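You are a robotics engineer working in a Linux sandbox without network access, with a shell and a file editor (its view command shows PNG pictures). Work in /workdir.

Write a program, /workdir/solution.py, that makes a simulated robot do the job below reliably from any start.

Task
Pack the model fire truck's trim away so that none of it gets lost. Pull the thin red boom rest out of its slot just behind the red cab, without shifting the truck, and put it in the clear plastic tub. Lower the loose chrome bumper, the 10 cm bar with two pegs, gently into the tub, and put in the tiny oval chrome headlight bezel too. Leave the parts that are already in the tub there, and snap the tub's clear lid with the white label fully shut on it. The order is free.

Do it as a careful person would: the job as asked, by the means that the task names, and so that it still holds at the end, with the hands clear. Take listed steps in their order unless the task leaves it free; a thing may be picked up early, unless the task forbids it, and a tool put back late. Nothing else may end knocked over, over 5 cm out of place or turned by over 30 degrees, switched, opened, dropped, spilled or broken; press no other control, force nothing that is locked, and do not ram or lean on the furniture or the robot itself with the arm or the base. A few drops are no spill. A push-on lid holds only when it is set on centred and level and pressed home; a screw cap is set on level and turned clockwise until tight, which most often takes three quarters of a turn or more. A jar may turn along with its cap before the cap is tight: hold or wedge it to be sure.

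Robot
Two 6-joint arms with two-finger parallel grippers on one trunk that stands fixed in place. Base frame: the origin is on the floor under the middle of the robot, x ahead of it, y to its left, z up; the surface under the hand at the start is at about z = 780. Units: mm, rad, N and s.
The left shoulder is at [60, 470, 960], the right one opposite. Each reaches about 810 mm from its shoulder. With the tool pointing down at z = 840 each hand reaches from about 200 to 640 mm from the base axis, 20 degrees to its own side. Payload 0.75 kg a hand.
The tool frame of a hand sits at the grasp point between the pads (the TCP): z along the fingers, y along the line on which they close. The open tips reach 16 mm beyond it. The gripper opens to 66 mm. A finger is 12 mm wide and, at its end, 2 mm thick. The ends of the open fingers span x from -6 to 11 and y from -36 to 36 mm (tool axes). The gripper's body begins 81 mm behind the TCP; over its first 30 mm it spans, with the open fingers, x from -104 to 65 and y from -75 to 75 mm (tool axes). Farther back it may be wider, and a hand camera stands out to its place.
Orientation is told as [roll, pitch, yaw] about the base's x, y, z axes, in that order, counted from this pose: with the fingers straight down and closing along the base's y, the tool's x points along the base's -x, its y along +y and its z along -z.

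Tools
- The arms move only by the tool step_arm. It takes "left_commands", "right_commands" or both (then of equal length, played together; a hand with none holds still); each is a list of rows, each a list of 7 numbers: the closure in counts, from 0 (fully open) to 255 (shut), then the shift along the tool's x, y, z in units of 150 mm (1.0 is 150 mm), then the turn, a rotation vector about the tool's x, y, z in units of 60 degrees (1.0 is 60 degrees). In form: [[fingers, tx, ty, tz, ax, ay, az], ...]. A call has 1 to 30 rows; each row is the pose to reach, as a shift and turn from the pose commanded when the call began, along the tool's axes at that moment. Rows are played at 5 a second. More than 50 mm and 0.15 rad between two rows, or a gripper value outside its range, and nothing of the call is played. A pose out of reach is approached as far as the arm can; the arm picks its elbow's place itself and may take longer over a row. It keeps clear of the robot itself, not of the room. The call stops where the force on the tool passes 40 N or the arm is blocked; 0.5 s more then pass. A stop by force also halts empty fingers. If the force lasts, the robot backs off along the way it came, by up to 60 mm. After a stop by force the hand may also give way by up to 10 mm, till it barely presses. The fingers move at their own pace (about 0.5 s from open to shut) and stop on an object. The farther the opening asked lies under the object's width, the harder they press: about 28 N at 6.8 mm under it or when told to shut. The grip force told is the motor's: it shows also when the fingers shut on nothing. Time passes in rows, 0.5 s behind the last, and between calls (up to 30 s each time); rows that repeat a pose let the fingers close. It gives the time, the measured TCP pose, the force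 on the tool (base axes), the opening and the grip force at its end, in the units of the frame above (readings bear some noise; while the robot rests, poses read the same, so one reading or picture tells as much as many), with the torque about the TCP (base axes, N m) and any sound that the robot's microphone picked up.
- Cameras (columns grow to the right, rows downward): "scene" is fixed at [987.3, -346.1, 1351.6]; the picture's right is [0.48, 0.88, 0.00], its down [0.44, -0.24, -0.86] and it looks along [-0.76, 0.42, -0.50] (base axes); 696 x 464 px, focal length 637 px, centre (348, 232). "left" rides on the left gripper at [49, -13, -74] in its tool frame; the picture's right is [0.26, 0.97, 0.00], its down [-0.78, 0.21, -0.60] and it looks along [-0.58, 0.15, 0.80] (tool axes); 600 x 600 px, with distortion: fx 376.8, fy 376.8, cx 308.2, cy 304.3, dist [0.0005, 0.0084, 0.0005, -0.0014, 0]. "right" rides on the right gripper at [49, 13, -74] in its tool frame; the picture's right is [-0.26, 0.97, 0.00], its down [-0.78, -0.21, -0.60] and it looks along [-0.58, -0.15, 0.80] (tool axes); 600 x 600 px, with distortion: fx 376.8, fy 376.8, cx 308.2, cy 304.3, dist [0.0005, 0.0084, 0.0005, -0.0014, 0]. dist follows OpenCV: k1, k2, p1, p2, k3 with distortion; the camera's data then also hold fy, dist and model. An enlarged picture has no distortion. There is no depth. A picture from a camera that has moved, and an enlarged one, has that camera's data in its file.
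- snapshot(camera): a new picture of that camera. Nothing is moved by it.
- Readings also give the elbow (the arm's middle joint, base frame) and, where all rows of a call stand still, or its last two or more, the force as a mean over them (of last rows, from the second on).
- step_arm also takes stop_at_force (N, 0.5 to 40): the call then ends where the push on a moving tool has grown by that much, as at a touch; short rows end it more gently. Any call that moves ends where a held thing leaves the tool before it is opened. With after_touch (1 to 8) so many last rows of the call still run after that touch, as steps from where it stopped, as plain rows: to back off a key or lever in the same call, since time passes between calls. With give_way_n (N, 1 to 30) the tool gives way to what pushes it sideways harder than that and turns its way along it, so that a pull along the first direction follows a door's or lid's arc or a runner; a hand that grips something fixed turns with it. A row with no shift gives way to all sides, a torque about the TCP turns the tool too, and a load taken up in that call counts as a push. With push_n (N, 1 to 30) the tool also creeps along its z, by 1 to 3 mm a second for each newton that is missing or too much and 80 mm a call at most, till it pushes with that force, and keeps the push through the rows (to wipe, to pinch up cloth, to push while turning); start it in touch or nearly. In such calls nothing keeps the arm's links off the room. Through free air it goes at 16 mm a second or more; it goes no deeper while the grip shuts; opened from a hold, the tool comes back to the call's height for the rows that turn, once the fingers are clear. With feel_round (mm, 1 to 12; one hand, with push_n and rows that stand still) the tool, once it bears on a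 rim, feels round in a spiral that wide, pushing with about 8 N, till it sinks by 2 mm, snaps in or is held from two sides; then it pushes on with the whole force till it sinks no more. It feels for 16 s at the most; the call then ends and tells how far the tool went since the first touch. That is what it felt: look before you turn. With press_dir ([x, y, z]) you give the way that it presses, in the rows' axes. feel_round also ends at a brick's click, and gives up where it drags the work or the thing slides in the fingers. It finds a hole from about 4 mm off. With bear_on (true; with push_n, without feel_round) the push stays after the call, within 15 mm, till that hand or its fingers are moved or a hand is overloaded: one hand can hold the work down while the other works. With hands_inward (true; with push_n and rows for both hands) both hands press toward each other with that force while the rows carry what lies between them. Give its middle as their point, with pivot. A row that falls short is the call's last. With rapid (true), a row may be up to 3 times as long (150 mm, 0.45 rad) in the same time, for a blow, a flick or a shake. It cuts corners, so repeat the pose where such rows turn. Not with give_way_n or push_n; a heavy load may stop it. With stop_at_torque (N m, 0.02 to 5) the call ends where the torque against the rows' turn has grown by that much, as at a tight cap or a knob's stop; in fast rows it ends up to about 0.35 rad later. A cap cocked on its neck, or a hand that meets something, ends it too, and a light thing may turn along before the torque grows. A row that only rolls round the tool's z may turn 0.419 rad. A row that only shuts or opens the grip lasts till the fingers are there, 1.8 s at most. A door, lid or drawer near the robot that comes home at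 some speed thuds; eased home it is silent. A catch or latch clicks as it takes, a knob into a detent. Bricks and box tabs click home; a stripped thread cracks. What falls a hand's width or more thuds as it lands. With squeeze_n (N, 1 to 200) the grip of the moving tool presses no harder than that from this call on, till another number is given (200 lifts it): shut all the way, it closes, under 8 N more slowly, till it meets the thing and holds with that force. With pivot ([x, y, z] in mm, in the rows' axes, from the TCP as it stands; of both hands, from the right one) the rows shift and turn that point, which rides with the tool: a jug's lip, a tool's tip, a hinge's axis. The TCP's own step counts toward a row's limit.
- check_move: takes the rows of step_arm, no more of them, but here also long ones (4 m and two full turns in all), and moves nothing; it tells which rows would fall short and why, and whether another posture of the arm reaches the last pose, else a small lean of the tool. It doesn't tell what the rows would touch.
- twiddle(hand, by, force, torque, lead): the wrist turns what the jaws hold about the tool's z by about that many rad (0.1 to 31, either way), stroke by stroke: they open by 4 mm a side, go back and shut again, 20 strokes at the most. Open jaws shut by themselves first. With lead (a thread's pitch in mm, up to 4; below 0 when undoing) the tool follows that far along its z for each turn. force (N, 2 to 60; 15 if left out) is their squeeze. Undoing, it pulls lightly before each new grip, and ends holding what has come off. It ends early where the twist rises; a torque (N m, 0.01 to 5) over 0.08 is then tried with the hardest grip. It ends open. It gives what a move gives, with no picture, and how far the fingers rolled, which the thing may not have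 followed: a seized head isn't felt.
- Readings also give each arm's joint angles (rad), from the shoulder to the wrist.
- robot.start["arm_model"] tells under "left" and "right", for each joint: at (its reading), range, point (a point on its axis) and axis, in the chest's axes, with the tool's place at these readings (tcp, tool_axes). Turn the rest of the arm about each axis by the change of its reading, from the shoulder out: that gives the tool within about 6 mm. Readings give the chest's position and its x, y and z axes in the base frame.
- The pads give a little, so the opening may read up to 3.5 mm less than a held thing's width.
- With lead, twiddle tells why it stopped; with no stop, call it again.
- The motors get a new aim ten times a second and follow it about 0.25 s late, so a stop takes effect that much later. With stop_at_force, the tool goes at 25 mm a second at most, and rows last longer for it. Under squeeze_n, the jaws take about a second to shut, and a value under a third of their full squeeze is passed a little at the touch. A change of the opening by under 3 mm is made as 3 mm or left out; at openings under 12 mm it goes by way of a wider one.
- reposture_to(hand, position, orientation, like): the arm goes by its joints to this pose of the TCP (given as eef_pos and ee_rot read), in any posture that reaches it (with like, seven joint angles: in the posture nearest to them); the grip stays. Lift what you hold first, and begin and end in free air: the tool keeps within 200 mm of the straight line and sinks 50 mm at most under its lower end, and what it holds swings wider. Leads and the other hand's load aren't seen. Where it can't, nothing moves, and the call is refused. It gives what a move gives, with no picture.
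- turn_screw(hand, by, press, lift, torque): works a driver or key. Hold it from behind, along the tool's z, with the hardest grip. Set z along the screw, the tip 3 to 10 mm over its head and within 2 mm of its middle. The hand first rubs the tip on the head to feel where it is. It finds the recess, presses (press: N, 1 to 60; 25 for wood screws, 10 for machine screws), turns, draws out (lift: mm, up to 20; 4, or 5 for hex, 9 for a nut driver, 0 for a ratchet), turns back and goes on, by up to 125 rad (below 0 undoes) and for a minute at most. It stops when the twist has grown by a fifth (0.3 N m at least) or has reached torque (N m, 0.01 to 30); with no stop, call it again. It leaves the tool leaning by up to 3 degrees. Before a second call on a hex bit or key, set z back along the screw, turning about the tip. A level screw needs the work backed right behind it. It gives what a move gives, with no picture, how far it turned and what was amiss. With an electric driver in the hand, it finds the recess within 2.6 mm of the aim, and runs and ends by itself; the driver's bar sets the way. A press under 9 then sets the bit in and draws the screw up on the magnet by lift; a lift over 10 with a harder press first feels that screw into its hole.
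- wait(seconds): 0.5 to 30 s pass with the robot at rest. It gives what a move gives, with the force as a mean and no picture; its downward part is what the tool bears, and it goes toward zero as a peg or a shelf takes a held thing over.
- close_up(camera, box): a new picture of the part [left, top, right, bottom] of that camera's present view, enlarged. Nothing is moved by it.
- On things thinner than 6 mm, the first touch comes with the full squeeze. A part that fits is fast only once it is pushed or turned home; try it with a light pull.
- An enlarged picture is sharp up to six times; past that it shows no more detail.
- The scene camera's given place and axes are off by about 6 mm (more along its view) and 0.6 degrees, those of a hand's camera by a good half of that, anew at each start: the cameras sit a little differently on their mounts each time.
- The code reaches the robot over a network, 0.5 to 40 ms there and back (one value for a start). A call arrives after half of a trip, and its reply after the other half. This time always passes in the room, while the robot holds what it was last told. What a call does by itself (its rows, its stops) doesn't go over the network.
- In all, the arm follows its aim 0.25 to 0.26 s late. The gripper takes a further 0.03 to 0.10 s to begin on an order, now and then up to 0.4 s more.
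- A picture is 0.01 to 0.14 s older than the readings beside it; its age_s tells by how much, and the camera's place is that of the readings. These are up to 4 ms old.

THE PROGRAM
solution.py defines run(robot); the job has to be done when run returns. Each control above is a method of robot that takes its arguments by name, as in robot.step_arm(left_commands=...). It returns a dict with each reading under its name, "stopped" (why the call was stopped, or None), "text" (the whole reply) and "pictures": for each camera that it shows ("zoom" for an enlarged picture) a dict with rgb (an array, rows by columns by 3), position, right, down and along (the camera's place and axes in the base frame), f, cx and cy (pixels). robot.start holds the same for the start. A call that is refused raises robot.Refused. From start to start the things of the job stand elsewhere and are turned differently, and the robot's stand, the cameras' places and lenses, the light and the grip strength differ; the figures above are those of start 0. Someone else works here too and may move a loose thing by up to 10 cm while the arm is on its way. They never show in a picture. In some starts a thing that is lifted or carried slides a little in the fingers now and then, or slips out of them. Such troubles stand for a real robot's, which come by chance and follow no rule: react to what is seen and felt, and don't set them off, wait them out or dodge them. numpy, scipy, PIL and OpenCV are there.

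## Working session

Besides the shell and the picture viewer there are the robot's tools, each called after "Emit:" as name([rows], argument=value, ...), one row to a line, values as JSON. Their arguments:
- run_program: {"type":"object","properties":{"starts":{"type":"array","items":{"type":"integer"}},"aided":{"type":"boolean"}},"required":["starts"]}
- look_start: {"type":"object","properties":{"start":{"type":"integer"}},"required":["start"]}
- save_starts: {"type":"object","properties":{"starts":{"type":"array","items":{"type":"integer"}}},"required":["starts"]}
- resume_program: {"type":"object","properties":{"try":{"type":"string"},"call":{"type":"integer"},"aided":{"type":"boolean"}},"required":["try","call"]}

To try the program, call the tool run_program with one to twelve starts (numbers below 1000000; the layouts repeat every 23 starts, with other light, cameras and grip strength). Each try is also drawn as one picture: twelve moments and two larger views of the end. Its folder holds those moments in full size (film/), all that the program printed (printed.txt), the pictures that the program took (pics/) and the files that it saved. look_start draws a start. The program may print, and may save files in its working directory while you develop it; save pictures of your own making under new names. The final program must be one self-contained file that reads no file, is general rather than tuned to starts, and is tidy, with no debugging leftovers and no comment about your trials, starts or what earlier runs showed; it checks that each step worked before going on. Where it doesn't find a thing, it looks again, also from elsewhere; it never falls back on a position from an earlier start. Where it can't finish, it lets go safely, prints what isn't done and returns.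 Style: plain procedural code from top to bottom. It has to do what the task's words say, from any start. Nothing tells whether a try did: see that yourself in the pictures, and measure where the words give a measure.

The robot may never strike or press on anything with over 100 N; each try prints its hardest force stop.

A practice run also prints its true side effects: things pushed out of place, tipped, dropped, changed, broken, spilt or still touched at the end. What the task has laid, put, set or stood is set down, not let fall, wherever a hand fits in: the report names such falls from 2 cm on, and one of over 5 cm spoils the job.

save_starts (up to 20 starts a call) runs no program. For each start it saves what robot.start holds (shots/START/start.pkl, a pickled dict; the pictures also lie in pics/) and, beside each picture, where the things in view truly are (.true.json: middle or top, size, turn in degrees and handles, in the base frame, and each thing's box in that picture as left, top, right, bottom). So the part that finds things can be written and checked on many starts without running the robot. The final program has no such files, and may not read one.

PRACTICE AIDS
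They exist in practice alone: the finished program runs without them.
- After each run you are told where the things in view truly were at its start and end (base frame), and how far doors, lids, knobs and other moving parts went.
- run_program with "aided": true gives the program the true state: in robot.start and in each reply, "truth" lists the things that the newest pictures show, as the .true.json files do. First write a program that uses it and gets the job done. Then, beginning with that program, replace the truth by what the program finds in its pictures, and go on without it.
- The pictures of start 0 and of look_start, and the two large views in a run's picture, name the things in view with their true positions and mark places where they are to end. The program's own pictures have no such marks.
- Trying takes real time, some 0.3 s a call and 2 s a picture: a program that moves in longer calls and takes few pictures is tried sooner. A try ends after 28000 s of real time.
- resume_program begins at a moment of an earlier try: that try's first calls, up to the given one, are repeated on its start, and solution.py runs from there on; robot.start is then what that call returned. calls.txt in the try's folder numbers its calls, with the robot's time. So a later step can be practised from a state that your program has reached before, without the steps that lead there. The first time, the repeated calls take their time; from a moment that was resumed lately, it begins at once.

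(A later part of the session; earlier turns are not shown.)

Emit:
run_program(starts=[1000,1001,1002,1003,1004,1005,1006,1007,1008,1009,1010,1011], aided=false)

```text
start 1000: the program ran to its end; ended at 447 s after 232 calls; force stops 0; side effects: none; picture: runs/035_start1000/film.png
truly, at the start (base frame, mm): boom rest middle [638.0, 53.0, 854.0], turned -89.0 degrees; parts tub middle [390.0, 31.0, 805.0], turned -11.0 degrees; chrome bumper middle [393.0, 240.0, 792.0], turned -103.0 degrees; headlight bezel middle [320.0, 298.0, 782.0], turned 36.0 degrees; model extinguisher middle [366.0, -7.0, 785.0], turned -15.0 degrees; model extinguisher middle [387.0, -12.0, 785.0], turned -5.0 degrees; tub lid middle [380.0, -150.0, 783.0], turned -90.0 degrees; roof beacon middle [374.0, 51.0, 786.0], turned -15.0 degrees; roof beacon middle [405.0, 43.0, 786.0], turned -15.0 degrees; magnifier head middle [652.0, 268.0, 1254.0], turned to -0.0 degrees (shut -15.0, open 60.0); truck cab middle [637.0, 128.0, 841.0], turned -89.0 degrees; rear left wheel middle [608.0, -175.0, 804.0], turned to -0.0 degrees (shut 0.0, open 360.0); model fire truck middle [640.0, -49.0, 824.0], turned -89.0 degrees
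truly, at the end (base frame, mm): boom rest middle [417.0, 12.0, 783.0], turned 163.0 degrees; parts tub middle [385.0, 35.0, 805.0], turned -10.0 degrees; chrome bumper middle [394.0, 92.0, 794.0], turned 80.0 degrees; headlight bezel middle [366.0, 31.0, 783.0], turned 80.0 degrees; wax tin middle [555.0, -480.0, 787.0], turned -90.0 degrees; cement brush middle [545.0, -661.0, 783.0], turned -92.0 degrees; dusting brush middle [507.0, -684.0, 785.0], turned -89.0 degrees; wide paint brush middle [580.0, -662.0, 784.0], turned -86.0 degrees; fine paint brush middle [612.0, -661.0, 783.0], turned -89.0 degrees; mixing cup middle [670.0, -570.0, 801.0], turned -90.0 degrees; magnifier head middle [652.0, 268.0, 1254.0], turned to -0.0 degrees (shut -15.0, open 60.0)
truly, parts that move: magnifier head turns from -15 (shut) to 60 (open) degrees: -0 at the start, -0 to -0 on the way, -0 at the end; rear left wheel turns from 0 (shut) to 360 (open) degrees: -0 at the start, -5.6 to -0 on the way, -5.6 at the end; clothes peg leg turns from 0 (shut) to 14 (open) degrees: -0 at the start, -0 to -0 on the way, -0 at the end; clothes peg leg turns from 0 (shut) to 14 (open) degrees: -0 at the start, -0 to -0 on the way, -0 at the end; clothes peg leg turns from 0 (shut) to 14 (open) degrees: -0 at the start, -0 to -0 on the way, -0 at the end; front right wheel turns from 0 (shut) to 360 (open) degrees: -0 at the start, -5.6 to 0.2 on the way, -5.6 at the end; front left wheel turns from 0 (shut) to 360 (open) degrees: -0 at the start, -5.6 to 0.2 on the way, -5.6 at the end; clothes peg leg turns from 0 (shut) to 14 (open) degrees: -0 at the start, -0 to -0 on the way, -0 at the end
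The trim is in the tub and the lid is shut.

start 1001: the program ran to its end; ended at 422 s after 225 calls; force stops 0; side effects: none; picture: runs/035_start1001/film.png
truly, at the start (base frame, mm): boom rest middle [638.0, 53.0, 854.0], turned -89.0 degrees; parts tub middle [390.0, 19.0, 805.0], turned 73.0 degrees; chrome bumper middle [376.0, 303.0, 792.0], turned -88.0 degrees; headlight bezel middle [354.0, 183.0, 782.0], turned -139.0 degrees; roof beacon middle [368.0, 5.0, 786.0], turned 69.0 degrees; roof beacon middle [379.0, 35.0, 786.0], turned 69.0 degrees; tub lid middle [380.0, -150.0, 783.0], turned -90.0 degrees; model extinguisher middle [425.0, -9.0, 785.0], turned 69.0 degrees; model extinguisher middle [432.0, 12.0, 785.0], turned 79.0 degrees; truck cab middle [637.0, 128.0, 841.0], turned -89.0 degrees; clothes peg leg middle [521.0, 590.0, 790.0], turned to -0.0 degrees (shut 0.0, open 14.0); clothes peg middle [520.0, 585.0, 784.0], turned -95.0 degrees; clothes peg leg middle [550.0, 590.0, 790.0], turned to -0.0 degrees (shut 0.0, open 14.0); clothes peg middle [550.0, 585.0, 784.0], turned -87.0 degrees; front right wheel middle [679.0, 106.0, 804.0], turned to -0.0 degrees (shut 0.0, open 360.0); clothes peg leg middle [579.0, 590.0, 790.0], turned to -0.0 degrees (shut 0.0, open 14.0)
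truly, at the end (base frame, mm): boom rest middle [410.0, 45.0, 783.0], turned -100.0 degrees; parts tub middle [387.0, 20.0, 805.0], turned 74.0 degrees; chrome bumper middle [330.0, 35.0, 794.0], turned 164.0 degrees; headlight bezel middle [391.0, 0.0, 783.0], turned 2.0 degrees; clothes peg leg middle [521.0, 590.0, 790.0], turned to -0.0 degrees (shut 0.0, open 14.0); wax tin middle [555.0, -480.0, 787.0], turned -90.0 degrees; clothes peg middle [520.0, 585.0, 784.0], turned -95.0 degrees; clothes peg leg middle [550.0, 590.0, 790.0], turned to -0.0 degrees (shut 0.0, open 14.0); clothes peg middle [550.0, 585.0, 784.0], turned -87.0 degrees; clothes peg leg middle [579.0, 590.0, 790.0], turned to -0.0 degrees (shut 0.0, open 14.0); clothes peg middle [580.0, 585.0, 784.0], turned -79.0 degrees; cement brush middle [545.0, -661.0, 783.0], turned -92.0 degrees; dusting brush middle [507.0, -684.0, 785.0], turned -89.0 degrees; wide paint brush middle [580.0, -662.0, 784.0], turned -86.0 degrees; fine paint brush middle [612.0, -661.0, 783.0], turned -89.0 degrees; mixing cup middle [670.0, -570.0, 801.0], turned -90.0 degrees
truly, parts that move: clothes peg leg turns from 0 (shut) to 14 (open) degrees: -0 at the start, -0 to -0 on the way, -0 at the end; clothes peg leg turns from 0 (shut) to 14 (open) degrees: -0 at the start, -0 to -0 on the way, -0 at the end; front right wheel turns from 0 (shut) to 360 (open) degrees: -0 at the start, -5.6 to -0 on the way, -5.6 at the end; clothes peg leg turns from 0 (shut) to 14 (open) degrees: -0 at the start, -0 to -0 on the way, -0 at the end; front left wheel turns from 0 (shut) to 360 (open) degrees: -0 at the start, -5.6 to -0 on the way, -5.6 at the end; rear left wheel turns from 0 (shut) to 360 (open) degrees: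 -0 at the start, -5.6 to -0 on the way, -5.6 at the end; clothes peg leg turns from 0 (shut) to 14 (open) degrees: -0 at the start, -0 to -0 on the way, -0 at the end
The trim is in the tub and the lid is shut.

start 1002: the program ran to its end; ended at 454 s after 239 calls; force stops 0; side effects: none; picture: runs/035_start1002/film.png
truly, at the start (base frame, mm): boom rest middle [638.0, 54.0, 854.0], turned -89.0 degrees; parts tub middle [364.0, 29.0, 805.0], turned -2.0 degrees; chrome bumper middle [331.0, 303.0, 792.0], turned 6.0 degrees; headlight bezel middle [246.0, 59.0, 782.0], turned -100.0 degrees; tub lid middle [380.0, -150.0, 783.0], turned -90.0 degrees; model extinguisher middle [346.0, -12.0, 785.0], turned -6.0 degrees; model extinguisher middle [368.0, -14.0, 785.0], turned 4.0 degrees; roof beacon middle [345.0, 47.0, 786.0], turned -6.0 degrees; roof beacon middle [377.0, 43.0, 786.0], turned -6.0 degrees; truck cab middle [637.0, 128.0, 841.0], turned -89.0 degrees; rear left wheel middle [608.0, -175.0, 804.0], turned to -0.0 degrees (shut 0.0, open 360.0); front left wheel middle [595.0, 104.0, 804.0], turned to -0.0 degrees (shut 0.0, open 360.0); model fire truck middle [640.0, -49.0, 824.0], turned -89.0 degrees
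truly, at the end (base frame, mm): boom rest middle [396.0, 3.0, 783.0], turned 169.0 degrees; parts tub middle [359.0, 24.0, 805.0], turned -2.0 degrees; chrome bumper middle [363.0, 83.0, 794.0], turned 88.0 degrees; headlight bezel middle [338.0, 18.0, 783.0], turned 88.0 degrees; clothes peg leg middle [520.0, 590.0, 790.0], turned to -0.0 degrees (shut 0.0, open 14.0); wax tin middle [555.0, -480.0, 787.0], turned -90.0 degrees; clothes peg middle [520.0, 585.0, 784.0], turned -95.0 degrees; clothes peg leg middle [550.0, 590.0, 790.0], turned to -0.0 degrees (shut 0.0, open 14.0); clothes peg middle [550.0, 585.0, 784.0], turned -87.0 degrees; clothes peg leg middle [579.0, 590.0, 790.0], turned to -0.0 degrees (shut 0.0, open 14.0); clothes peg middle [580.0, 585.0, 784.0], turned -79.0 degrees; cement brush middle [545.0, -661.0, 783.0], turned -92.0 degrees; dusting brush middle [507.0, -684.0, 785.0], turned -89.0 degrees; wide paint brush middle [580.0, -662.0, 784.0], turned -86.0 degrees; fine paint brush middle [612.0, -661.0, 783.0], turned -89.0 degrees; mixing cup middle [670.0, -570.0, 801.0], turned -90.0 degrees
truly, parts that move: rear left wheel turns from 0 (shut) to 360 (open) degrees: -0 at the start, -5.2 to -0 on the way, -5.2 at the end; front left wheel turns from 0 (shut) to 360 (open) degrees: -0 at the start, -5.8 to -0 on the way, -5.8 at the end; clothes peg leg turns from 0 (shut) to 14 (open) degrees: -0 at the start, -0 to -0 on the way, -0 at the end; clothes peg leg turns from 0 (shut) to 14 (open) degrees: -0 at the start, -0 to -0 on the way, -0 at the end; clothes peg leg turns from 0 (shut) to 14 (open) degrees: -0 at the start, -0 to -0 on the way, -0 at the end
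The trim is in the tub and the lid is shut.

start 1003: the program ran to its end; ended at 545 s after 282 calls; force stops 0; side effects: none; picture: runs/035_start1003/film.png
truly, at the start (base frame, mm): boom rest middle [638.0, 53.0, 854.0], turned -89.0 degrees; parts tub middle [372.0, 47.0, 805.0], turned -140.0 degrees; chrome bumper middle [450.0, 289.0, 792.0], turned -30.0 degrees; headlight bezel middle [300.0, 299.0, 782.0], turned 7.0 degrees; magnifier head middle [652.0, 268.0, 1254.0], turned to -0.0 degrees (shut -15.0, open 60.0); tub lid middle [380.0, -150.0, 783.0], turned -90.0 degrees; roof beacon middle [372.0, 28.0, 786.0], turned -144.0 degrees; model extinguisher middle [340.0, 76.0, 785.0], turned -134.0 degrees; truck cab middle [637.0, 128.0, 841.0], turned -89.0 degrees; model extinguisher middle [358.0, 89.0, 785.0], turned -144.0 degrees; front left wheel middle [595.0, 104.0, 804.0], turned to -0.0 degrees (shut 0.0, open 360.0); clothes peg leg middle [521.0, 590.0, 790.0], turned to -0.0 degrees (shut 0.0, open 14.0); clothes peg middle [520.0, 585.0, 784.0], turned -95.0 degrees; clothes peg leg middle [550.0, 590.0, 790.0], turned to -0.0 degrees (shut 0.0, open 14.0); clothes peg middle [550.0, 585.0, 784.0], turned -87.0 degrees
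truly, at the end (base frame, mm): boom rest middle [406.0, -3.0, 795.0], turned 144.0 degrees; parts tub middle [368.0, 43.0, 805.0], turned -140.0 degrees; chrome bumper middle [411.0, 163.0, 794.0], turned 58.0 degrees; headlight bezel middle [330.0, 39.0, 783.0], turned 40.0 degrees; wax tin middle [555.0, -480.0, 787.0], turned -90.0 degrees; cement brush middle [545.0, -661.0, 783.0], turned -92.0 degrees; dusting brush middle [507.0, -684.0, 785.0], turned -89.0 degrees; wide paint brush middle [580.0, -662.0, 784.0], turned -86.0 degrees; fine paint brush middle [612.0, -661.0, 783.0], turned -89.0 degrees; mixing cup middle [670.0, -570.0, 801.0], turned -90.0 degrees; model extinguisher middle [354.0, 86.0, 785.0], turned -144.0 degrees; magnifier head middle [652.0, 268.0, 1254.0], turned to -0.0 degrees (shut -15.0, open 60.0)
truly, parts that move: magnifier head turns from -15 (shut) to 60 (open) degrees: -0 at the start, -0 to -0 on the way, -0 at the end; front left wheel turns from 0 (shut) to 360 (open) degrees: -0 at the start, -0.5 to 5.6 on the way, 0.6 at the end; clothes peg leg turns from 0 (shut) to 14 (open) degrees: -0 at the start, -0 to -0 on the way, -0 at the end; clothes peg leg turns from 0 (shut) to 14 (open) degrees: -0 at the start, -0 to -0 on the way, -0 at the end; clothes peg leg turns from 0 (shut) to 14 (open) degrees: -0 at the start, -0 to -0 on the way, -0 at the end; rear left wheel turns from 0 (shut) to 360 (open) degrees: -0 at the start, -0 to 0.6 on the way, 0.6 at the end; clothes peg leg turns from 0 (shut) to 14 (open) degrees: -0 at the start, -0 to -0 on the way, -0 at the end; front right wheel turns from 0 (shut) to 360 (open) degrees: -0 at the start, -0 to -0 on the way, -0 at the end
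Not done: bumper

start 1004: the program ran to its end; ended at 393 s after 210 calls; force stops 0; side effects: none; picture: runs/035_start1004/film.png
truly, at the start (base frame, mm): boom rest middle [638.0, 103.0, 854.0], turned -89.0 degrees; parts tub middle [380.0, 80.0, 805.0], turned -90.0 degrees; chrome bumper middle [430.0, 211.0, 792.0], turned 122.0 degrees; headlight bezel middle [354.0, 263.0, 782.0], turned -174.0 degrees; tub lid middle [380.0, -100.0, 783.0], turned -90.0 degrees; model extinguisher middle [337.0, 75.0, 785.0], turned -84.0 degrees; model extinguisher middle [339.0, 97.0, 785.0], turned -94.0 degrees; roof beacon middle [395.0, 68.0, 786.0], turned -94.0 degrees; roof beacon middle [397.0, 100.0, 786.0], turned -94.0 degrees; magnifier head middle [652.0, 318.0, 1254.0], turned to -0.0 degrees (shut -15.0, open 60.0); truck cab middle [637.0, 178.0, 841.0], turned -89.0 degrees; front left wheel middle [595.0, 154.0, 804.0], turned to -0.0 degrees (shut 0.0, open 360.0); rear left wheel middle [608.0, -125.0, 804.0], turned to -0.0 degrees (shut 0.0, open 360.0); model fire truck middle [640.0, 1.0, 824.0], turned -89.0 degrees
truly, at the end (base frame, mm): boom rest middle [360.0, 37.0, 795.0], turned 103.0 degrees; parts tub middle [380.0, 82.0, 805.0], turned -90.0 degrees; chrome bumper middle [435.0, 83.0, 794.0], turned 15.0 degrees; headlight bezel middle [371.0, 100.0, 783.0], turned 0.0 degrees; wax tin middle [555.0, -430.0, 787.0], turned -90.0 degrees; dusting brush middle [507.0, -634.0, 785.0], turned -89.0 degrees; cement brush middle [545.0, -611.0, 783.0], turned -92.0 degrees; wide paint brush middle [580.0, -612.0, 784.0], turned -86.0 degrees; fine paint brush middle [612.0, -611.0, 783.0], turned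 -89.0 degrees; mixing cup middle [670.0, -520.0, 801.0], turned -90.0 degrees; magnifier head middle [652.0, 318.0, 1254.0], turned to -0.0 degrees (shut -15.0, open 60.0); tub lid middle [380.0, 82.0, 828.0], turned -90.0 degrees; model extinguisher middle [338.0, 98.0, 785.0], turned -94.0 degrees; roof beacon middle [396.0, 102.0, 786.0], turned -94.0 degrees; mixing cup middle [695.0, -590.0, 801.0], turned -90.0 degrees; truck cab middle [637.0, 179.0, 841.0], turned -89.0 degrees
truly, parts that move: magnifier head turns from -15 (shut) to 60 (open) degrees: -0 at the start, -0 to -0 on the way, -0 at the end; front left wheel turns from 0 (shut) to 360 (open) degrees: -0 at the start, -2.5 to 1 on the way, -2.5 at the end; rear left wheel turns from 0 (shut) to 360 (open) degrees: -0 at the start, -2.5 to -0 on the way, -2.5 at the end; front right wheel turns from 0 (shut) to 360 (open) degrees: -0 at the start, -2.5 to 1 on the way, -2.5 at the end; clothes peg leg turns from 0 (shut) to 14 (open) degrees: -0 at the start, -0 to -0 on the way, -0 at the end; clothes peg leg turns from 0 (shut) to 14 (open) degrees: -0 at the start, -0 to -0 on the way, -0 at the end; clothes peg leg turns from 0 (shut) to 14 (open) degrees: -0 at the start, -0 to -0 on the way, -0 at the end
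The trim is in the tub and the lid is shut.

start 1005: the program ran to its end; ended at 387 s after 207 calls; force stops 0; side effects: none; picture: runs/035_start1005/film.png
truly, at the start (base frame, mm): boom rest middle [638.0, 54.0, 854.0], turned -89.0 degrees; parts tub middle [401.0, 11.0, 805.0], turned -99.0 degrees; chrome bumper middle [297.0, 230.0, 792.0], turned 147.0 degrees; headlight bezel middle [273.0, 124.0, 782.0], turned -63.0 degrees; model extinguisher middle [363.0, 34.0, 785.0], turned -103.0 degrees; model extinguisher middle [358.0, 13.0, 785.0], turned -93.0 degrees; roof beacon middle [421.0, 28.0, 786.0], turned -103.0 degrees; tub lid middle [380.0, -150.0, 783.0], turned -90.0 degrees; roof beacon middle [414.0, -3.0, 786.0], turned -103.0 degrees; front left wheel middle [595.0, 104.0, 804.0], turned to -0.0 degrees (shut 0.0, open 360.0); truck cab middle [637.0, 128.0, 841.0], turned -89.0 degrees; magnifier head middle [651.0, 268.0, 1254.0], turned to -0.0 degrees (shut -15.0, open 60.0); model fire truck middle [640.0, -49.0, 824.0], turned -89.0 degrees; front right wheel middle [679.0, 106.0, 804.0], turned to -0.0 degrees (shut 0.0, open 360.0); rear left wheel middle [608.0, -175.0, 804.0], turned to -0.0 degrees (shut 0.0, open 360.0)
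truly, at the end (base frame, mm): boom rest middle [373.0, -18.0, 783.0], turned -136.0 degrees; parts tub middle [398.0, 13.0, 805.0], turned -99.0 degrees; chrome bumper middle [440.0, 10.0, 794.0], turned -159.0 degrees; headlight bezel middle [392.0, 35.0, 783.0], turned -9.0 degrees; clothes peg leg middle [520.0, 590.0, 790.0], turned to -0.0 degrees (shut 0.0, open 14.0); wax tin middle [555.0, -480.0, 787.0], turned -90.0 degrees; clothes peg middle [520.0, 585.0, 784.0], turned -95.0 degrees; clothes peg leg middle [550.0, 590.0, 790.0], turned to -0.0 degrees (shut 0.0, open 14.0); clothes peg middle [550.0, 585.0, 784.0], turned -87.0 degrees; clothes peg leg middle [579.0, 590.0, 790.0], turned to -0.0 degrees (shut 0.0, open 14.0); clothes peg middle [580.0, 585.0, 784.0], turned -79.0 degrees; cement brush middle [545.0, -661.0, 783.0], turned -92.0 degrees; dusting brush middle [507.0, -684.0, 785.0], turned -89.0 degrees; wide paint brush middle [580.0, -662.0, 784.0], turned -86.0 degrees; fine paint brush middle [612.0, -661.0, 783.0], turned -89.0 degrees; mixing cup middle [670.0, -570.0, 801.0], turned -90.0 degrees
truly, parts that move: front left wheel turns from 0 (shut) to 360 (open) degrees: -0 at the start, -2.4 to 1.1 on the way, -2.4 at the end; magnifier head turns from -15 (shut) to 60 (open) degrees: -0 at the start, -0 to -0 on the way, -0 at the end; front right wheel turns from 0 (shut) to 360 (open) degrees: -0 at the start, -2.4 to 1.1 on the way, -2.4 at the end; rear left wheel turns from 0 (shut) to 360 (open) degrees: -0 at the start, -2.4 to -0 on the way, -2.4 at the end; clothes peg leg turns from 0 (shut) to 14 (open) degrees: -0 at the start, -0 to -0 on the way, -0 at the end; clothes peg leg turns from 0 (shut) to 14 (open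) degrees: -0 at the start, -0 to -0 on the way, -0 at the end; clothes peg leg turns from 0 (shut) to 14 (open) degrees: -0 at the start, -0 to -0 on the way, -0 at the end; clothes peg leg turns from 0 (shut) to 14 (open) degrees: -0 at the start, -0 to -0 on the way, -0 at the end
The trim is in the tub and the lid is shut.

start 1006: the program ran to its end; ended at 423 s after 232 calls; force stops 0; side effects: none; picture: runs/035_start1006/film.png
truly, at the start (base frame, mm): boom rest middle [638.0, 54.0, 854.0], turned -89.0 degrees; parts tub middle [406.0, 29.0, 805.0], turned 109.0 degrees; chrome bumper middle [379.0, 268.0, 792.0], turned 99.0 degrees; headlight bezel middle [351.0, 145.0, 782.0], turned 109.0 degrees; roof beacon middle [388.0, 36.0, 786.0], turned 105.0 degrees; model extinguisher middle [445.0, 48.0, 785.0], turned 115.0 degrees; tub lid middle [380.0, -150.0, 783.0], turned -90.0 degrees; model extinguisher middle [451.0, 26.0, 785.0], turned 105.0 degrees; roof beacon middle [396.0, 5.0, 786.0], turned 105.0 degrees; truck cab middle [637.0, 128.0, 841.0], turned -89.0 degrees; front left wheel middle [595.0, 104.0, 804.0], turned to -0.0 degrees (shut 0.0, open 360.0); magnifier head middle [651.0, 268.0, 1254.0], turned to -0.0 degrees (shut -15.0, open 60.0); model fire truck middle [640.0, -49.0, 824.0], turned -89.0 degrees; rear left wheel middle [608.0, -175.0, 804.0], turned to -0.0 degrees (shut 0.0, open 360.0)
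truly, at the end (base frame, mm): boom rest middle [403.0, 72.0, 783.0], turned -74.0 degrees; parts tub middle [396.0, 33.0, 805.0], turned 109.0 degrees; chrome bumper middle [361.0, 18.0, 794.0], turned 50.0 degrees; headlight bezel middle [414.0, 13.0, 783.0], turned 19.0 degrees; clothes peg leg middle [520.0, 590.0, 790.0], turned to -0.0 degrees (shut 0.0, open 14.0); wax tin middle [555.0, -480.0, 787.0], turned -90.0 degrees; clothes peg leg middle [550.0, 590.0, 790.0], turned to -0.0 degrees (shut 0.0, open 14.0); clothes peg middle [550.0, 585.0, 784.0], turned -87.0 degrees; clothes peg leg middle [579.0, 590.0, 790.0], turned to -0.0 degrees (shut 0.0, open 14.0); clothes peg middle [580.0, 585.0, 784.0], turned -79.0 degrees; cement brush middle [545.0, -661.0, 783.0], turned -92.0 degrees; dusting brush middle [507.0, -684.0, 785.0], turned -89.0 degrees; wide paint brush middle [580.0, -662.0, 784.0], turned -86.0 degrees; fine paint brush middle [612.0, -661.0, 783.0], turned -89.0 degrees; mixing cup middle [670.0, -570.0, 801.0], turned -90.0 degrees; magnifier head middle [651.0, 268.0, 1254.0], turned to -0.0 degrees (shut -15.0, open 60.0)
truly, parts that move: front left wheel turns from 0 (shut) to 360 (open) degrees: -0 at the start, -0 to 5.5 on the way, 5.5 at the end; magnifier head turns from -15 (shut) to 60 (open) degrees: -0 at the start, -0 to -0 on the way, -0 at the end; rear left wheel turns from 0 (shut) to 360 (open) degrees: -0 at the start, -0 to 5.5 on the way, 5.5 at the end; clothes peg leg turns from 0 (shut) to 14 (open) degrees: -0 at the start, -0 to -0 on the way, -0 at the end; clothes peg leg turns from 0 (shut) to 14 (open) degrees: -0 at the start, -0 to -0 on the way, -0 at the end; clothes peg leg turns from 0 (shut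) to 14 (open) degrees: -0 at the start, -0 to -0 on the way, -0 at the end; clothes peg leg turns from 0 (shut) to 14 (open) degrees: -0 at the start, -0 to -0 on the way, -0 at the end
The trim is in the tub and the lid is shut.

start 1007: the program ran to its end; ended at 428 s after 225 calls; force stops 0; side effects: none; picture: runs/035_start1007/film.png
truly, at the start (base frame, mm): boom rest middle [638.0, 53.0, 854.0], turned -89.0 degrees; parts tub middle [380.0, 30.0, 805.0], turned -90.0 degrees; chrome bumper middle [396.0, 166.0, 792.0], turned -134.0 degrees; headlight bezel middle [256.0, 174.0, 782.0], turned 154.0 degrees; tub lid middle [380.0, -150.0, 783.0], turned -90.0 degrees; model extinguisher middle [337.0, 25.0, 785.0], turned -84.0 degrees; roof beacon middle [395.0, 18.0, 786.0], turned -94.0 degrees; model extinguisher middle [339.0, 47.0, 785.0], turned -94.0 degrees; roof beacon middle [397.0, 50.0, 786.0], turned -94.0 degrees; rear left wheel middle [608.0, -175.0, 804.0], turned to -0.0 degrees (shut 0.0, open 360.0); model fire truck middle [640.0, -49.0, 824.0], turned -89.0 degrees; front left wheel middle [595.0, 104.0, 804.0], turned to -0.0 degrees (shut 0.0, open 360.0); magnifier head middle [652.0, 268.0, 1254.0], turned to -0.0 degrees (shut -15.0, open 60.0); truck cab middle [637.0, 128.0, 841.0], turned -89.0 degrees
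truly, at the end (base frame, mm): boom rest middle [368.0, -3.0, 783.0], turned -120.0 degrees; parts tub middle [379.0, 30.0, 805.0], turned -90.0 degrees; chrome bumper middle [434.0, 33.0, 794.0], turned 0.0 degrees; headlight bezel middle [371.0, 47.0, 783.0], turned 0.0 degrees; wax tin middle [555.0, -480.0, 787.0], turned -90.0 degrees; cement brush middle [545.0, -661.0, 783.0], turned -92.0 degrees; dusting brush middle [507.0, -684.0, 785.0], turned -89.0 degrees; wide paint brush middle [580.0, -662.0, 784.0], turned -86.0 degrees; fine paint brush middle [612.0, -661.0, 783.0], turned -89.0 degrees; mixing cup middle [670.0, -570.0, 801.0], turned -90.0 degrees; magnifier head middle [652.0, 268.0, 1254.0], turned to -0.0 degrees (shut -15.0, open 60.0)
truly, parts that move: rear left wheel turns from 0 (shut) to 360 (open) degrees: -0 at the start, -5.6 to -0 on the way, -5.6 at the end; front left wheel turns from 0 (shut) to 360 (open) degrees: -0 at the start, -5.6 to -0 on the way, -5.6 at the end; magnifier head turns from -15 (shut) to 60 (open) degrees: -0 at the start, -0 to -0 on the way, -0 at the end; clothes peg leg turns from 0 (shut) to 14 (open) degrees: -0 at the start, -0 to -0 on the way, -0 at the end; clothes peg leg turns from 0 (shut) to 14 (open) degrees: -0 at the start, -0 to -0 on the way, -0 at the end; clothes peg leg turns from 0 (shut) to 14 (open) degrees: -0 at the start, -0 to -0 on the way, -0 at the end; clothes peg leg turns from 0 (shut) to 14 (open) degrees: -0 at the start, -0 to -0 on the way, -0 at the end; front right wheel turns from 0 (shut) to 360 (open) degrees: -0 at the start, -0 to -0 on the way, -0 at the end
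The trim is in the tub and the lid is shut.

start 1008: the program ran to its end; ended at 467 s after 244 calls; force stops 0; side effects: none; picture: runs/035_start1008/film.png
truly, at the start (base frame, mm): boom rest middle [638.0, 53.0, 854.0], turned -89.0 degrees; parts tub middle [371.0, 11.0, 805.0], turned -78.0 degrees; chrome bumper middle [396.0, 298.0, 792.0], turned -129.0 degrees; headlight bezel middle [247.0, 54.0, 782.0], turned -160.0 degrees; tub lid middle [380.0, -150.0, 783.0], turned -90.0 degrees; model extinguisher middle [330.0, -3.0, 785.0], turned -72.0 degrees; roof beacon middle [388.0, 2.0, 786.0], turned -82.0 degrees; model extinguisher middle [327.0, 19.0, 785.0], turned -82.0 degrees; roof beacon middle [383.0, 34.0, 786.0], turned -82.0 degrees; rear left wheel middle [608.0, -175.0, 804.0], turned to -0.0 degrees (shut 0.0, open 360.0); model fire truck middle [640.0, -49.0, 824.0], turned -89.0 degrees; front left wheel middle [595.0, 104.0, 804.0], turned to -0.0 degrees (shut 0.0, open 360.0); truck cab middle [637.0, 128.0, 841.0], turned -89.0 degrees
truly, at the end (base frame, mm): boom rest middle [344.0, -28.0, 801.0], turned 57.0 degrees; parts tub middle [362.0, 14.0, 805.0], turned -78.0 degrees; chrome bumper middle [414.0, 16.0, 794.0], turned -18.0 degrees; headlight bezel middle [352.0, 7.0, 783.0], turned -3.0 degrees; wax tin middle [555.0, -480.0, 787.0], turned -90.0 degrees; clothes peg leg middle [521.0, 590.0, 790.0], turned to -0.0 degrees (shut 0.0, open 14.0); clothes peg middle [520.0, 585.0, 784.0], turned -95.0 degrees; clothes peg leg middle [550.0, 590.0, 790.0], turned to -0.0 degrees (shut 0.0, open 14.0); clothes peg middle [550.0, 585.0, 784.0], turned -87.0 degrees; clothes peg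 leg middle [579.0, 590.0, 790.0], turned to -0.0 degrees (shut 0.0, open 14.0); clothes peg middle [580.0, 585.0, 784.0], turned -79.0 degrees; cement brush middle [545.0, -661.0, 783.0], turned -92.0 degrees; dusting brush middle [507.0, -684.0, 785.0], turned -89.0 degrees; wide paint brush middle [580.0, -662.0, 784.0], turned -86.0 degrees; mixing cup middle [670.0, -570.0, 801.0], turned -90.0 degrees; fine paint brush middle [612.0, -661.0, 783.0], turned -89.0 degrees
truly, parts that move: rear left wheel turns from 0 (shut) to 360 (open) degrees: -0 at the start, -5.6 to -0 on the way, -5.6 at the end; front left wheel turns from 0 (shut) to 360 (open) degrees: -0 at the start, -5.6 to -0 on the way, -5.6 at the end; magnifier head turns from -15 (shut) to 60 (open) degrees: -0 at the start, -0 to -0 on the way, -0 at the end; clothes peg leg turns from 0 (shut) to 14 (open) degrees: -0 at the start, -0 to -0 on the way, -0 at the end; clothes peg leg turns from 0 (shut) to 14 (open) degrees: -0 at the start, -0 to -0 on the way, -0 at the end; clothes peg leg turns from 0 (shut) to 14 (open) degrees: -0 at the start, -0 to -0 on the way, -0 at the end; clothes peg leg turns from 0 (shut) to 14 (open) degrees: -0 at the start, -0 to -0 on the way, -0 at the end
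The trim is in the tub and the lid is shut.

start 1009: the program ran to its end; ended at 421 s after 224 calls; force stops 0; side effects: none; picture: runs/035_start1009/film.png
truly, at the start (base frame, mm): boom rest middle [638.0, 103.0, 854.0], turned -89.0 degrees; parts tub middle [371.0, 86.0, 805.0], turned -130.0 degrees; chrome bumper middle [403.0, 315.0, 792.0], turned -24.0 degrees; headlight bezel middle [279.0, 259.0, 782.0], turned -38.0 degrees; roof beacon middle [374.0, 67.0, 786.0], turned -134.0 degrees; tub lid middle [380.0, -100.0, 783.0], turned -90.0 degrees; roof beacon middle [397.0, 90.0, 786.0], turned -134.0 degrees; model extinguisher middle [335.0, 109.0, 785.0], turned -124.0 degrees; model extinguisher middle [350.0, 126.0, 785.0], turned -134.0 degrees; truck cab middle [637.0, 178.0, 841.0], turned -89.0 degrees; front left wheel middle [595.0, 154.0, 804.0], turned to -0.0 degrees (shut 0.0, open 360.0); model fire truck middle [640.0, 1.0, 824.0], turned -89.0 degrees; rear left wheel middle [608.0, -125.0, 804.0], turned to -0.0 degrees (shut 0.0, open 360.0)
truly, at the end (base frame, mm): boom rest middle [329.0, 77.0, 783.0], turned 64.0 degrees; parts tub middle [363.0, 91.0, 805.0], turned -130.0 degrees; chrome bumper middle [407.0, 54.0, 794.0], turned -40.0 degrees; headlight bezel middle [371.0, 113.0, 783.0], turned -40.0 degrees; wax tin middle [555.0, -430.0, 787.0], turned -90.0 degrees; dusting brush middle [507.0, -634.0, 785.0], turned -89.0 degrees; cement brush middle [545.0, -611.0, 783.0], turned -92.0 degrees; wide paint brush middle [580.0, -612.0, 784.0], turned -86.0 degrees; fine paint brush middle [612.0, -611.0, 783.0], turned -89.0 degrees; model extinguisher middle [343.0, 130.0, 785.0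], turned -134.0 degrees; mixing cup middle [670.0, -520.0, 801.0], turned -90.0 degrees; tub lid middle [363.0, 91.0, 828.0], turned -130.0 degrees; model extinguisher middle [327.0, 114.0, 785.0], turned -124.0 degrees; roof beacon middle [389.0, 96.0, 786.0], turned -135.0 degrees; truck cab middle [637.0, 178.0, 841.0], turned -89.0 degrees; mixing cup middle [695.0, -590.0, 801.0], turned -90.0 degrees
truly, parts that move: front left wheel turns from 0 (shut) to 360 (open) degrees: -0 at the start, -0.5 to 1.6 on the way, -0.5 at the end; rear left wheel turns from 0 (shut) to 360 (open) degrees: -0 at the start, -0.5 to -0 on the way, -0.5 at the end; clothes peg leg turns from 0 (shut) to 14 (open) degrees: -0 at the start, -0 to -0 on the way, -0 at the end; clothes peg leg turns from 0 (shut) to 14 (open) degrees: -0 at the start, -0 to -0 on the way, -0 at the end; clothes peg leg turns from 0 (shut) to 14 (open) degrees: -0 at the start, -0 to -0 on the way, -0 at the end; clothes peg leg turns from 0 (shut) to 14 (open) degrees: -0 at the start, -0 to -0 on the way, -0 at the end
The trim is in the tub and the lid is shut.

start 1010: the program ran to its end; ended at 450 s after 246 calls; force stops 1, the hardest at 40 N; side effects: none; picture: runs/035_start1010/film.png
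truly, at the start (base frame, mm): boom rest middle [638.0, 104.0, 854.0], turned -89.0 degrees; parts tub middle [405.0, 85.0, 805.0], turned 6.0 degrees; chrome bumper middle [426.0, 392.0, 792.0], turned 43.0 degrees; headlight bezel middle [343.0, 211.0, 782.0], turned -135.0 degrees; tub lid middle [380.0, -100.0, 783.0], turned -90.0 degrees; model extinguisher middle [392.0, 42.0, 785.0], turned 2.0 degrees; model extinguisher middle [414.0, 43.0, 785.0], turned 12.0 degrees; roof beacon middle [383.0, 100.0, 786.0], turned 2.0 degrees; roof beacon middle [416.0, 101.0, 786.0], turned 2.0 degrees; rear left wheel middle [608.0, -125.0, 804.0], turned to -0.0 degrees (shut 0.0, open 360.0); model fire truck middle [640.0, 1.0, 824.0], turned -89.0 degrees; front left wheel middle [595.0, 154.0, 804.0], turned to -0.0 degrees (shut 0.0, open 360.0); truck cab middle [637.0, 178.0, 841.0], turned -89.0 degrees; magnifier head middle [651.0, 318.0, 1254.0], turned to -0.0 degrees (shut -15.0, open 60.0)
truly, at the end (base frame, mm): boom rest middle [440.0, 68.0, 783.0], turned -178.0 degrees; parts tub middle [406.0, 84.0, 805.0], turned 6.0 degrees; chrome bumper middle [397.0, 138.0, 794.0], turned 110.0 degrees; headlight bezel middle [387.0, 76.0, 783.0], turned -84.0 degrees; wax tin middle [555.0, -430.0, 787.0], turned -90.0 degrees; dusting brush middle [507.0, -634.0, 785.0], turned -89.0 degrees; cement brush middle [545.0, -611.0, 783.0], turned -92.0 degrees; wide paint brush middle [580.0, -612.0, 784.0], turned -86.0 degrees; fine paint brush middle [612.0, -611.0, 783.0], turned -89.0 degrees; mixing cup middle [670.0, -520.0, 801.0], turned -90.0 degrees; magnifier head middle [651.0, 318.0, 1254.0], turned to -0.0 degrees (shut -15.0, open 60.0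); tub lid middle [406.0, 84.0, 828.0], turned -174.0 degrees; roof beacon middle [385.0, 99.0, 786.0], turned 0.0 degrees; mixing cup middle [695.0, -590.0, 801.0], turned -90.0 degrees
truly, parts that move: rear left wheel turns from 0 (shut) to 360 (open) degrees: -0 at the start, -5.6 to -0 on the way, -5.6 at the end; front left wheel turns from 0 (shut) to 360 (open) degrees: -0 at the start, -5.6 to 3.3 on the way, -5.6 at the end; magnifier head turns from -15 (shut) to 60 (open) degrees: -0 at the start, -0 to -0 on the way, -0 at the end; clothes peg leg turns from 0 (shut) to 14 (open) degrees: -0 at the start, -0 to -0 on the way, -0 at the end; clothes peg leg turns from 0 (shut) to 14 (open) degrees: -0 at the start, -0 to -0 on the way, -0 at the end; clothes peg leg turns from 0 (shut) to 14 (open) degrees: -0 at the start, -0 to -0 on the way, -0 at the end; clothes peg leg turns from 0 (shut) to 14 (open) degrees: -0 at the start, -0 to -0 on the way, -0 at the end
The trim is in the tub and the lid is shut.

start 1011: the program ran to its end; ended at 620 s after 338 calls; force stops 0; side effects: none; picture: runs/035_start1011/film.png
truly, at the start (base frame, mm): boom rest middle [638.0, 53.0, 854.0], turned -89.0 degrees; parts tub middle [393.0, 28.0, 805.0], turned -101.0 degrees; chrome bumper middle [443.0, 263.0, 792.0], turned 13.0 degrees; headlight bezel middle [364.0, 278.0, 782.0], turned 102.0 degrees; tub lid middle [380.0, -150.0, 783.0], turned -90.0 degrees; model extinguisher middle [350.0, 31.0, 785.0], turned -95.0 degrees; roof beacon middle [405.0, 13.0, 786.0], turned -105.0 degrees; model extinguisher middle [356.0, 52.0, 785.0], turned -105.0 degrees; roof beacon middle [413.0, 44.0, 786.0], turned -105.0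 degrees; truck cab middle [637.0, 128.0, 841.0], turned -89.0 degrees; rear left wheel middle [608.0, -175.0, 804.0], turned to -0.0 degrees (shut 0.0, open 360.0); model fire truck middle [640.0, -49.0, 824.0], turned -89.0 degrees; front right wheel middle [679.0, 106.0, 804.0], turned to -0.0 degrees (shut 0.0, open 360.0); rear right wheel middle [677.0, -173.0, 804.0], turned to -0.0 degrees (shut 0.0, open 360.0); clothes peg leg middle [521.0, 590.0, 790.0], turned to -0.0 degrees (shut 0.0, open 14.0); clothes peg middle [520.0, 585.0, 784.0], turned -95.0 degrees
truly, at the end (base frame, mm): boom rest middle [374.0, -12.0, 783.0], turned -112.0 degrees; parts tub middle [397.0, 21.0, 805.0], turned -99.0 degrees; chrome bumper middle [437.0, 10.0, 800.0], turned -57.0 degrees; headlight bezel middle [459.0, 22.0, 783.0], turned -154.0 degrees; wax tin middle [555.0, -480.0, 787.0], turned -90.0 degrees; cement brush middle [545.0, -661.0, 783.0], turned -92.0 degrees; dusting brush middle [507.0, -684.0, 785.0], turned -89.0 degrees; wide paint brush middle [580.0, -662.0, 784.0], turned -86.0 degrees; fine paint brush middle [612.0, -661.0, 783.0], turned -89.0 degrees; mixing cup middle [670.0, -570.0, 801.0], turned -90.0 degrees
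truly, parts that move: rear left wheel turns from 0 (shut) to 360 (open) degrees: -0 at the start, -0 to 5.6 on the way, 5.6 at the end; front right wheel turns from 0 (shut) to 360 (open) degrees: -0 at the start, -2.1 to 5.6 on the way, 5.6 at the end; rear right wheel turns from 0 (shut) to 360 (open) degrees: -0 at the start, -0 to 5.6 on the way, 5.6 at the end; clothes peg leg turns from 0 (shut) to 14 (open) degrees: -0 at the start, -0 to -0 on the way, -0 at the end; clothes peg leg turns from 0 (shut) to 14 (open) degrees: -0 at the start, -0 to -0 on the way, -0 at the end; clothes peg leg turns from 0 (shut) to 14 (open) degrees: -0 at the start, -0 to -0 on the way, -0 at the end; clothes peg leg turns from 0 (shut) to 14 (open) degrees: -0 at the start, -0 to -0 on the way, -0 at the end; front left wheel turns from 0 (shut) to 360 (open) degrees: -0 at the start, -2.1 to 5.6 on the way, 5.6 at the end
The trim is in the tub and the lid is shut.
```

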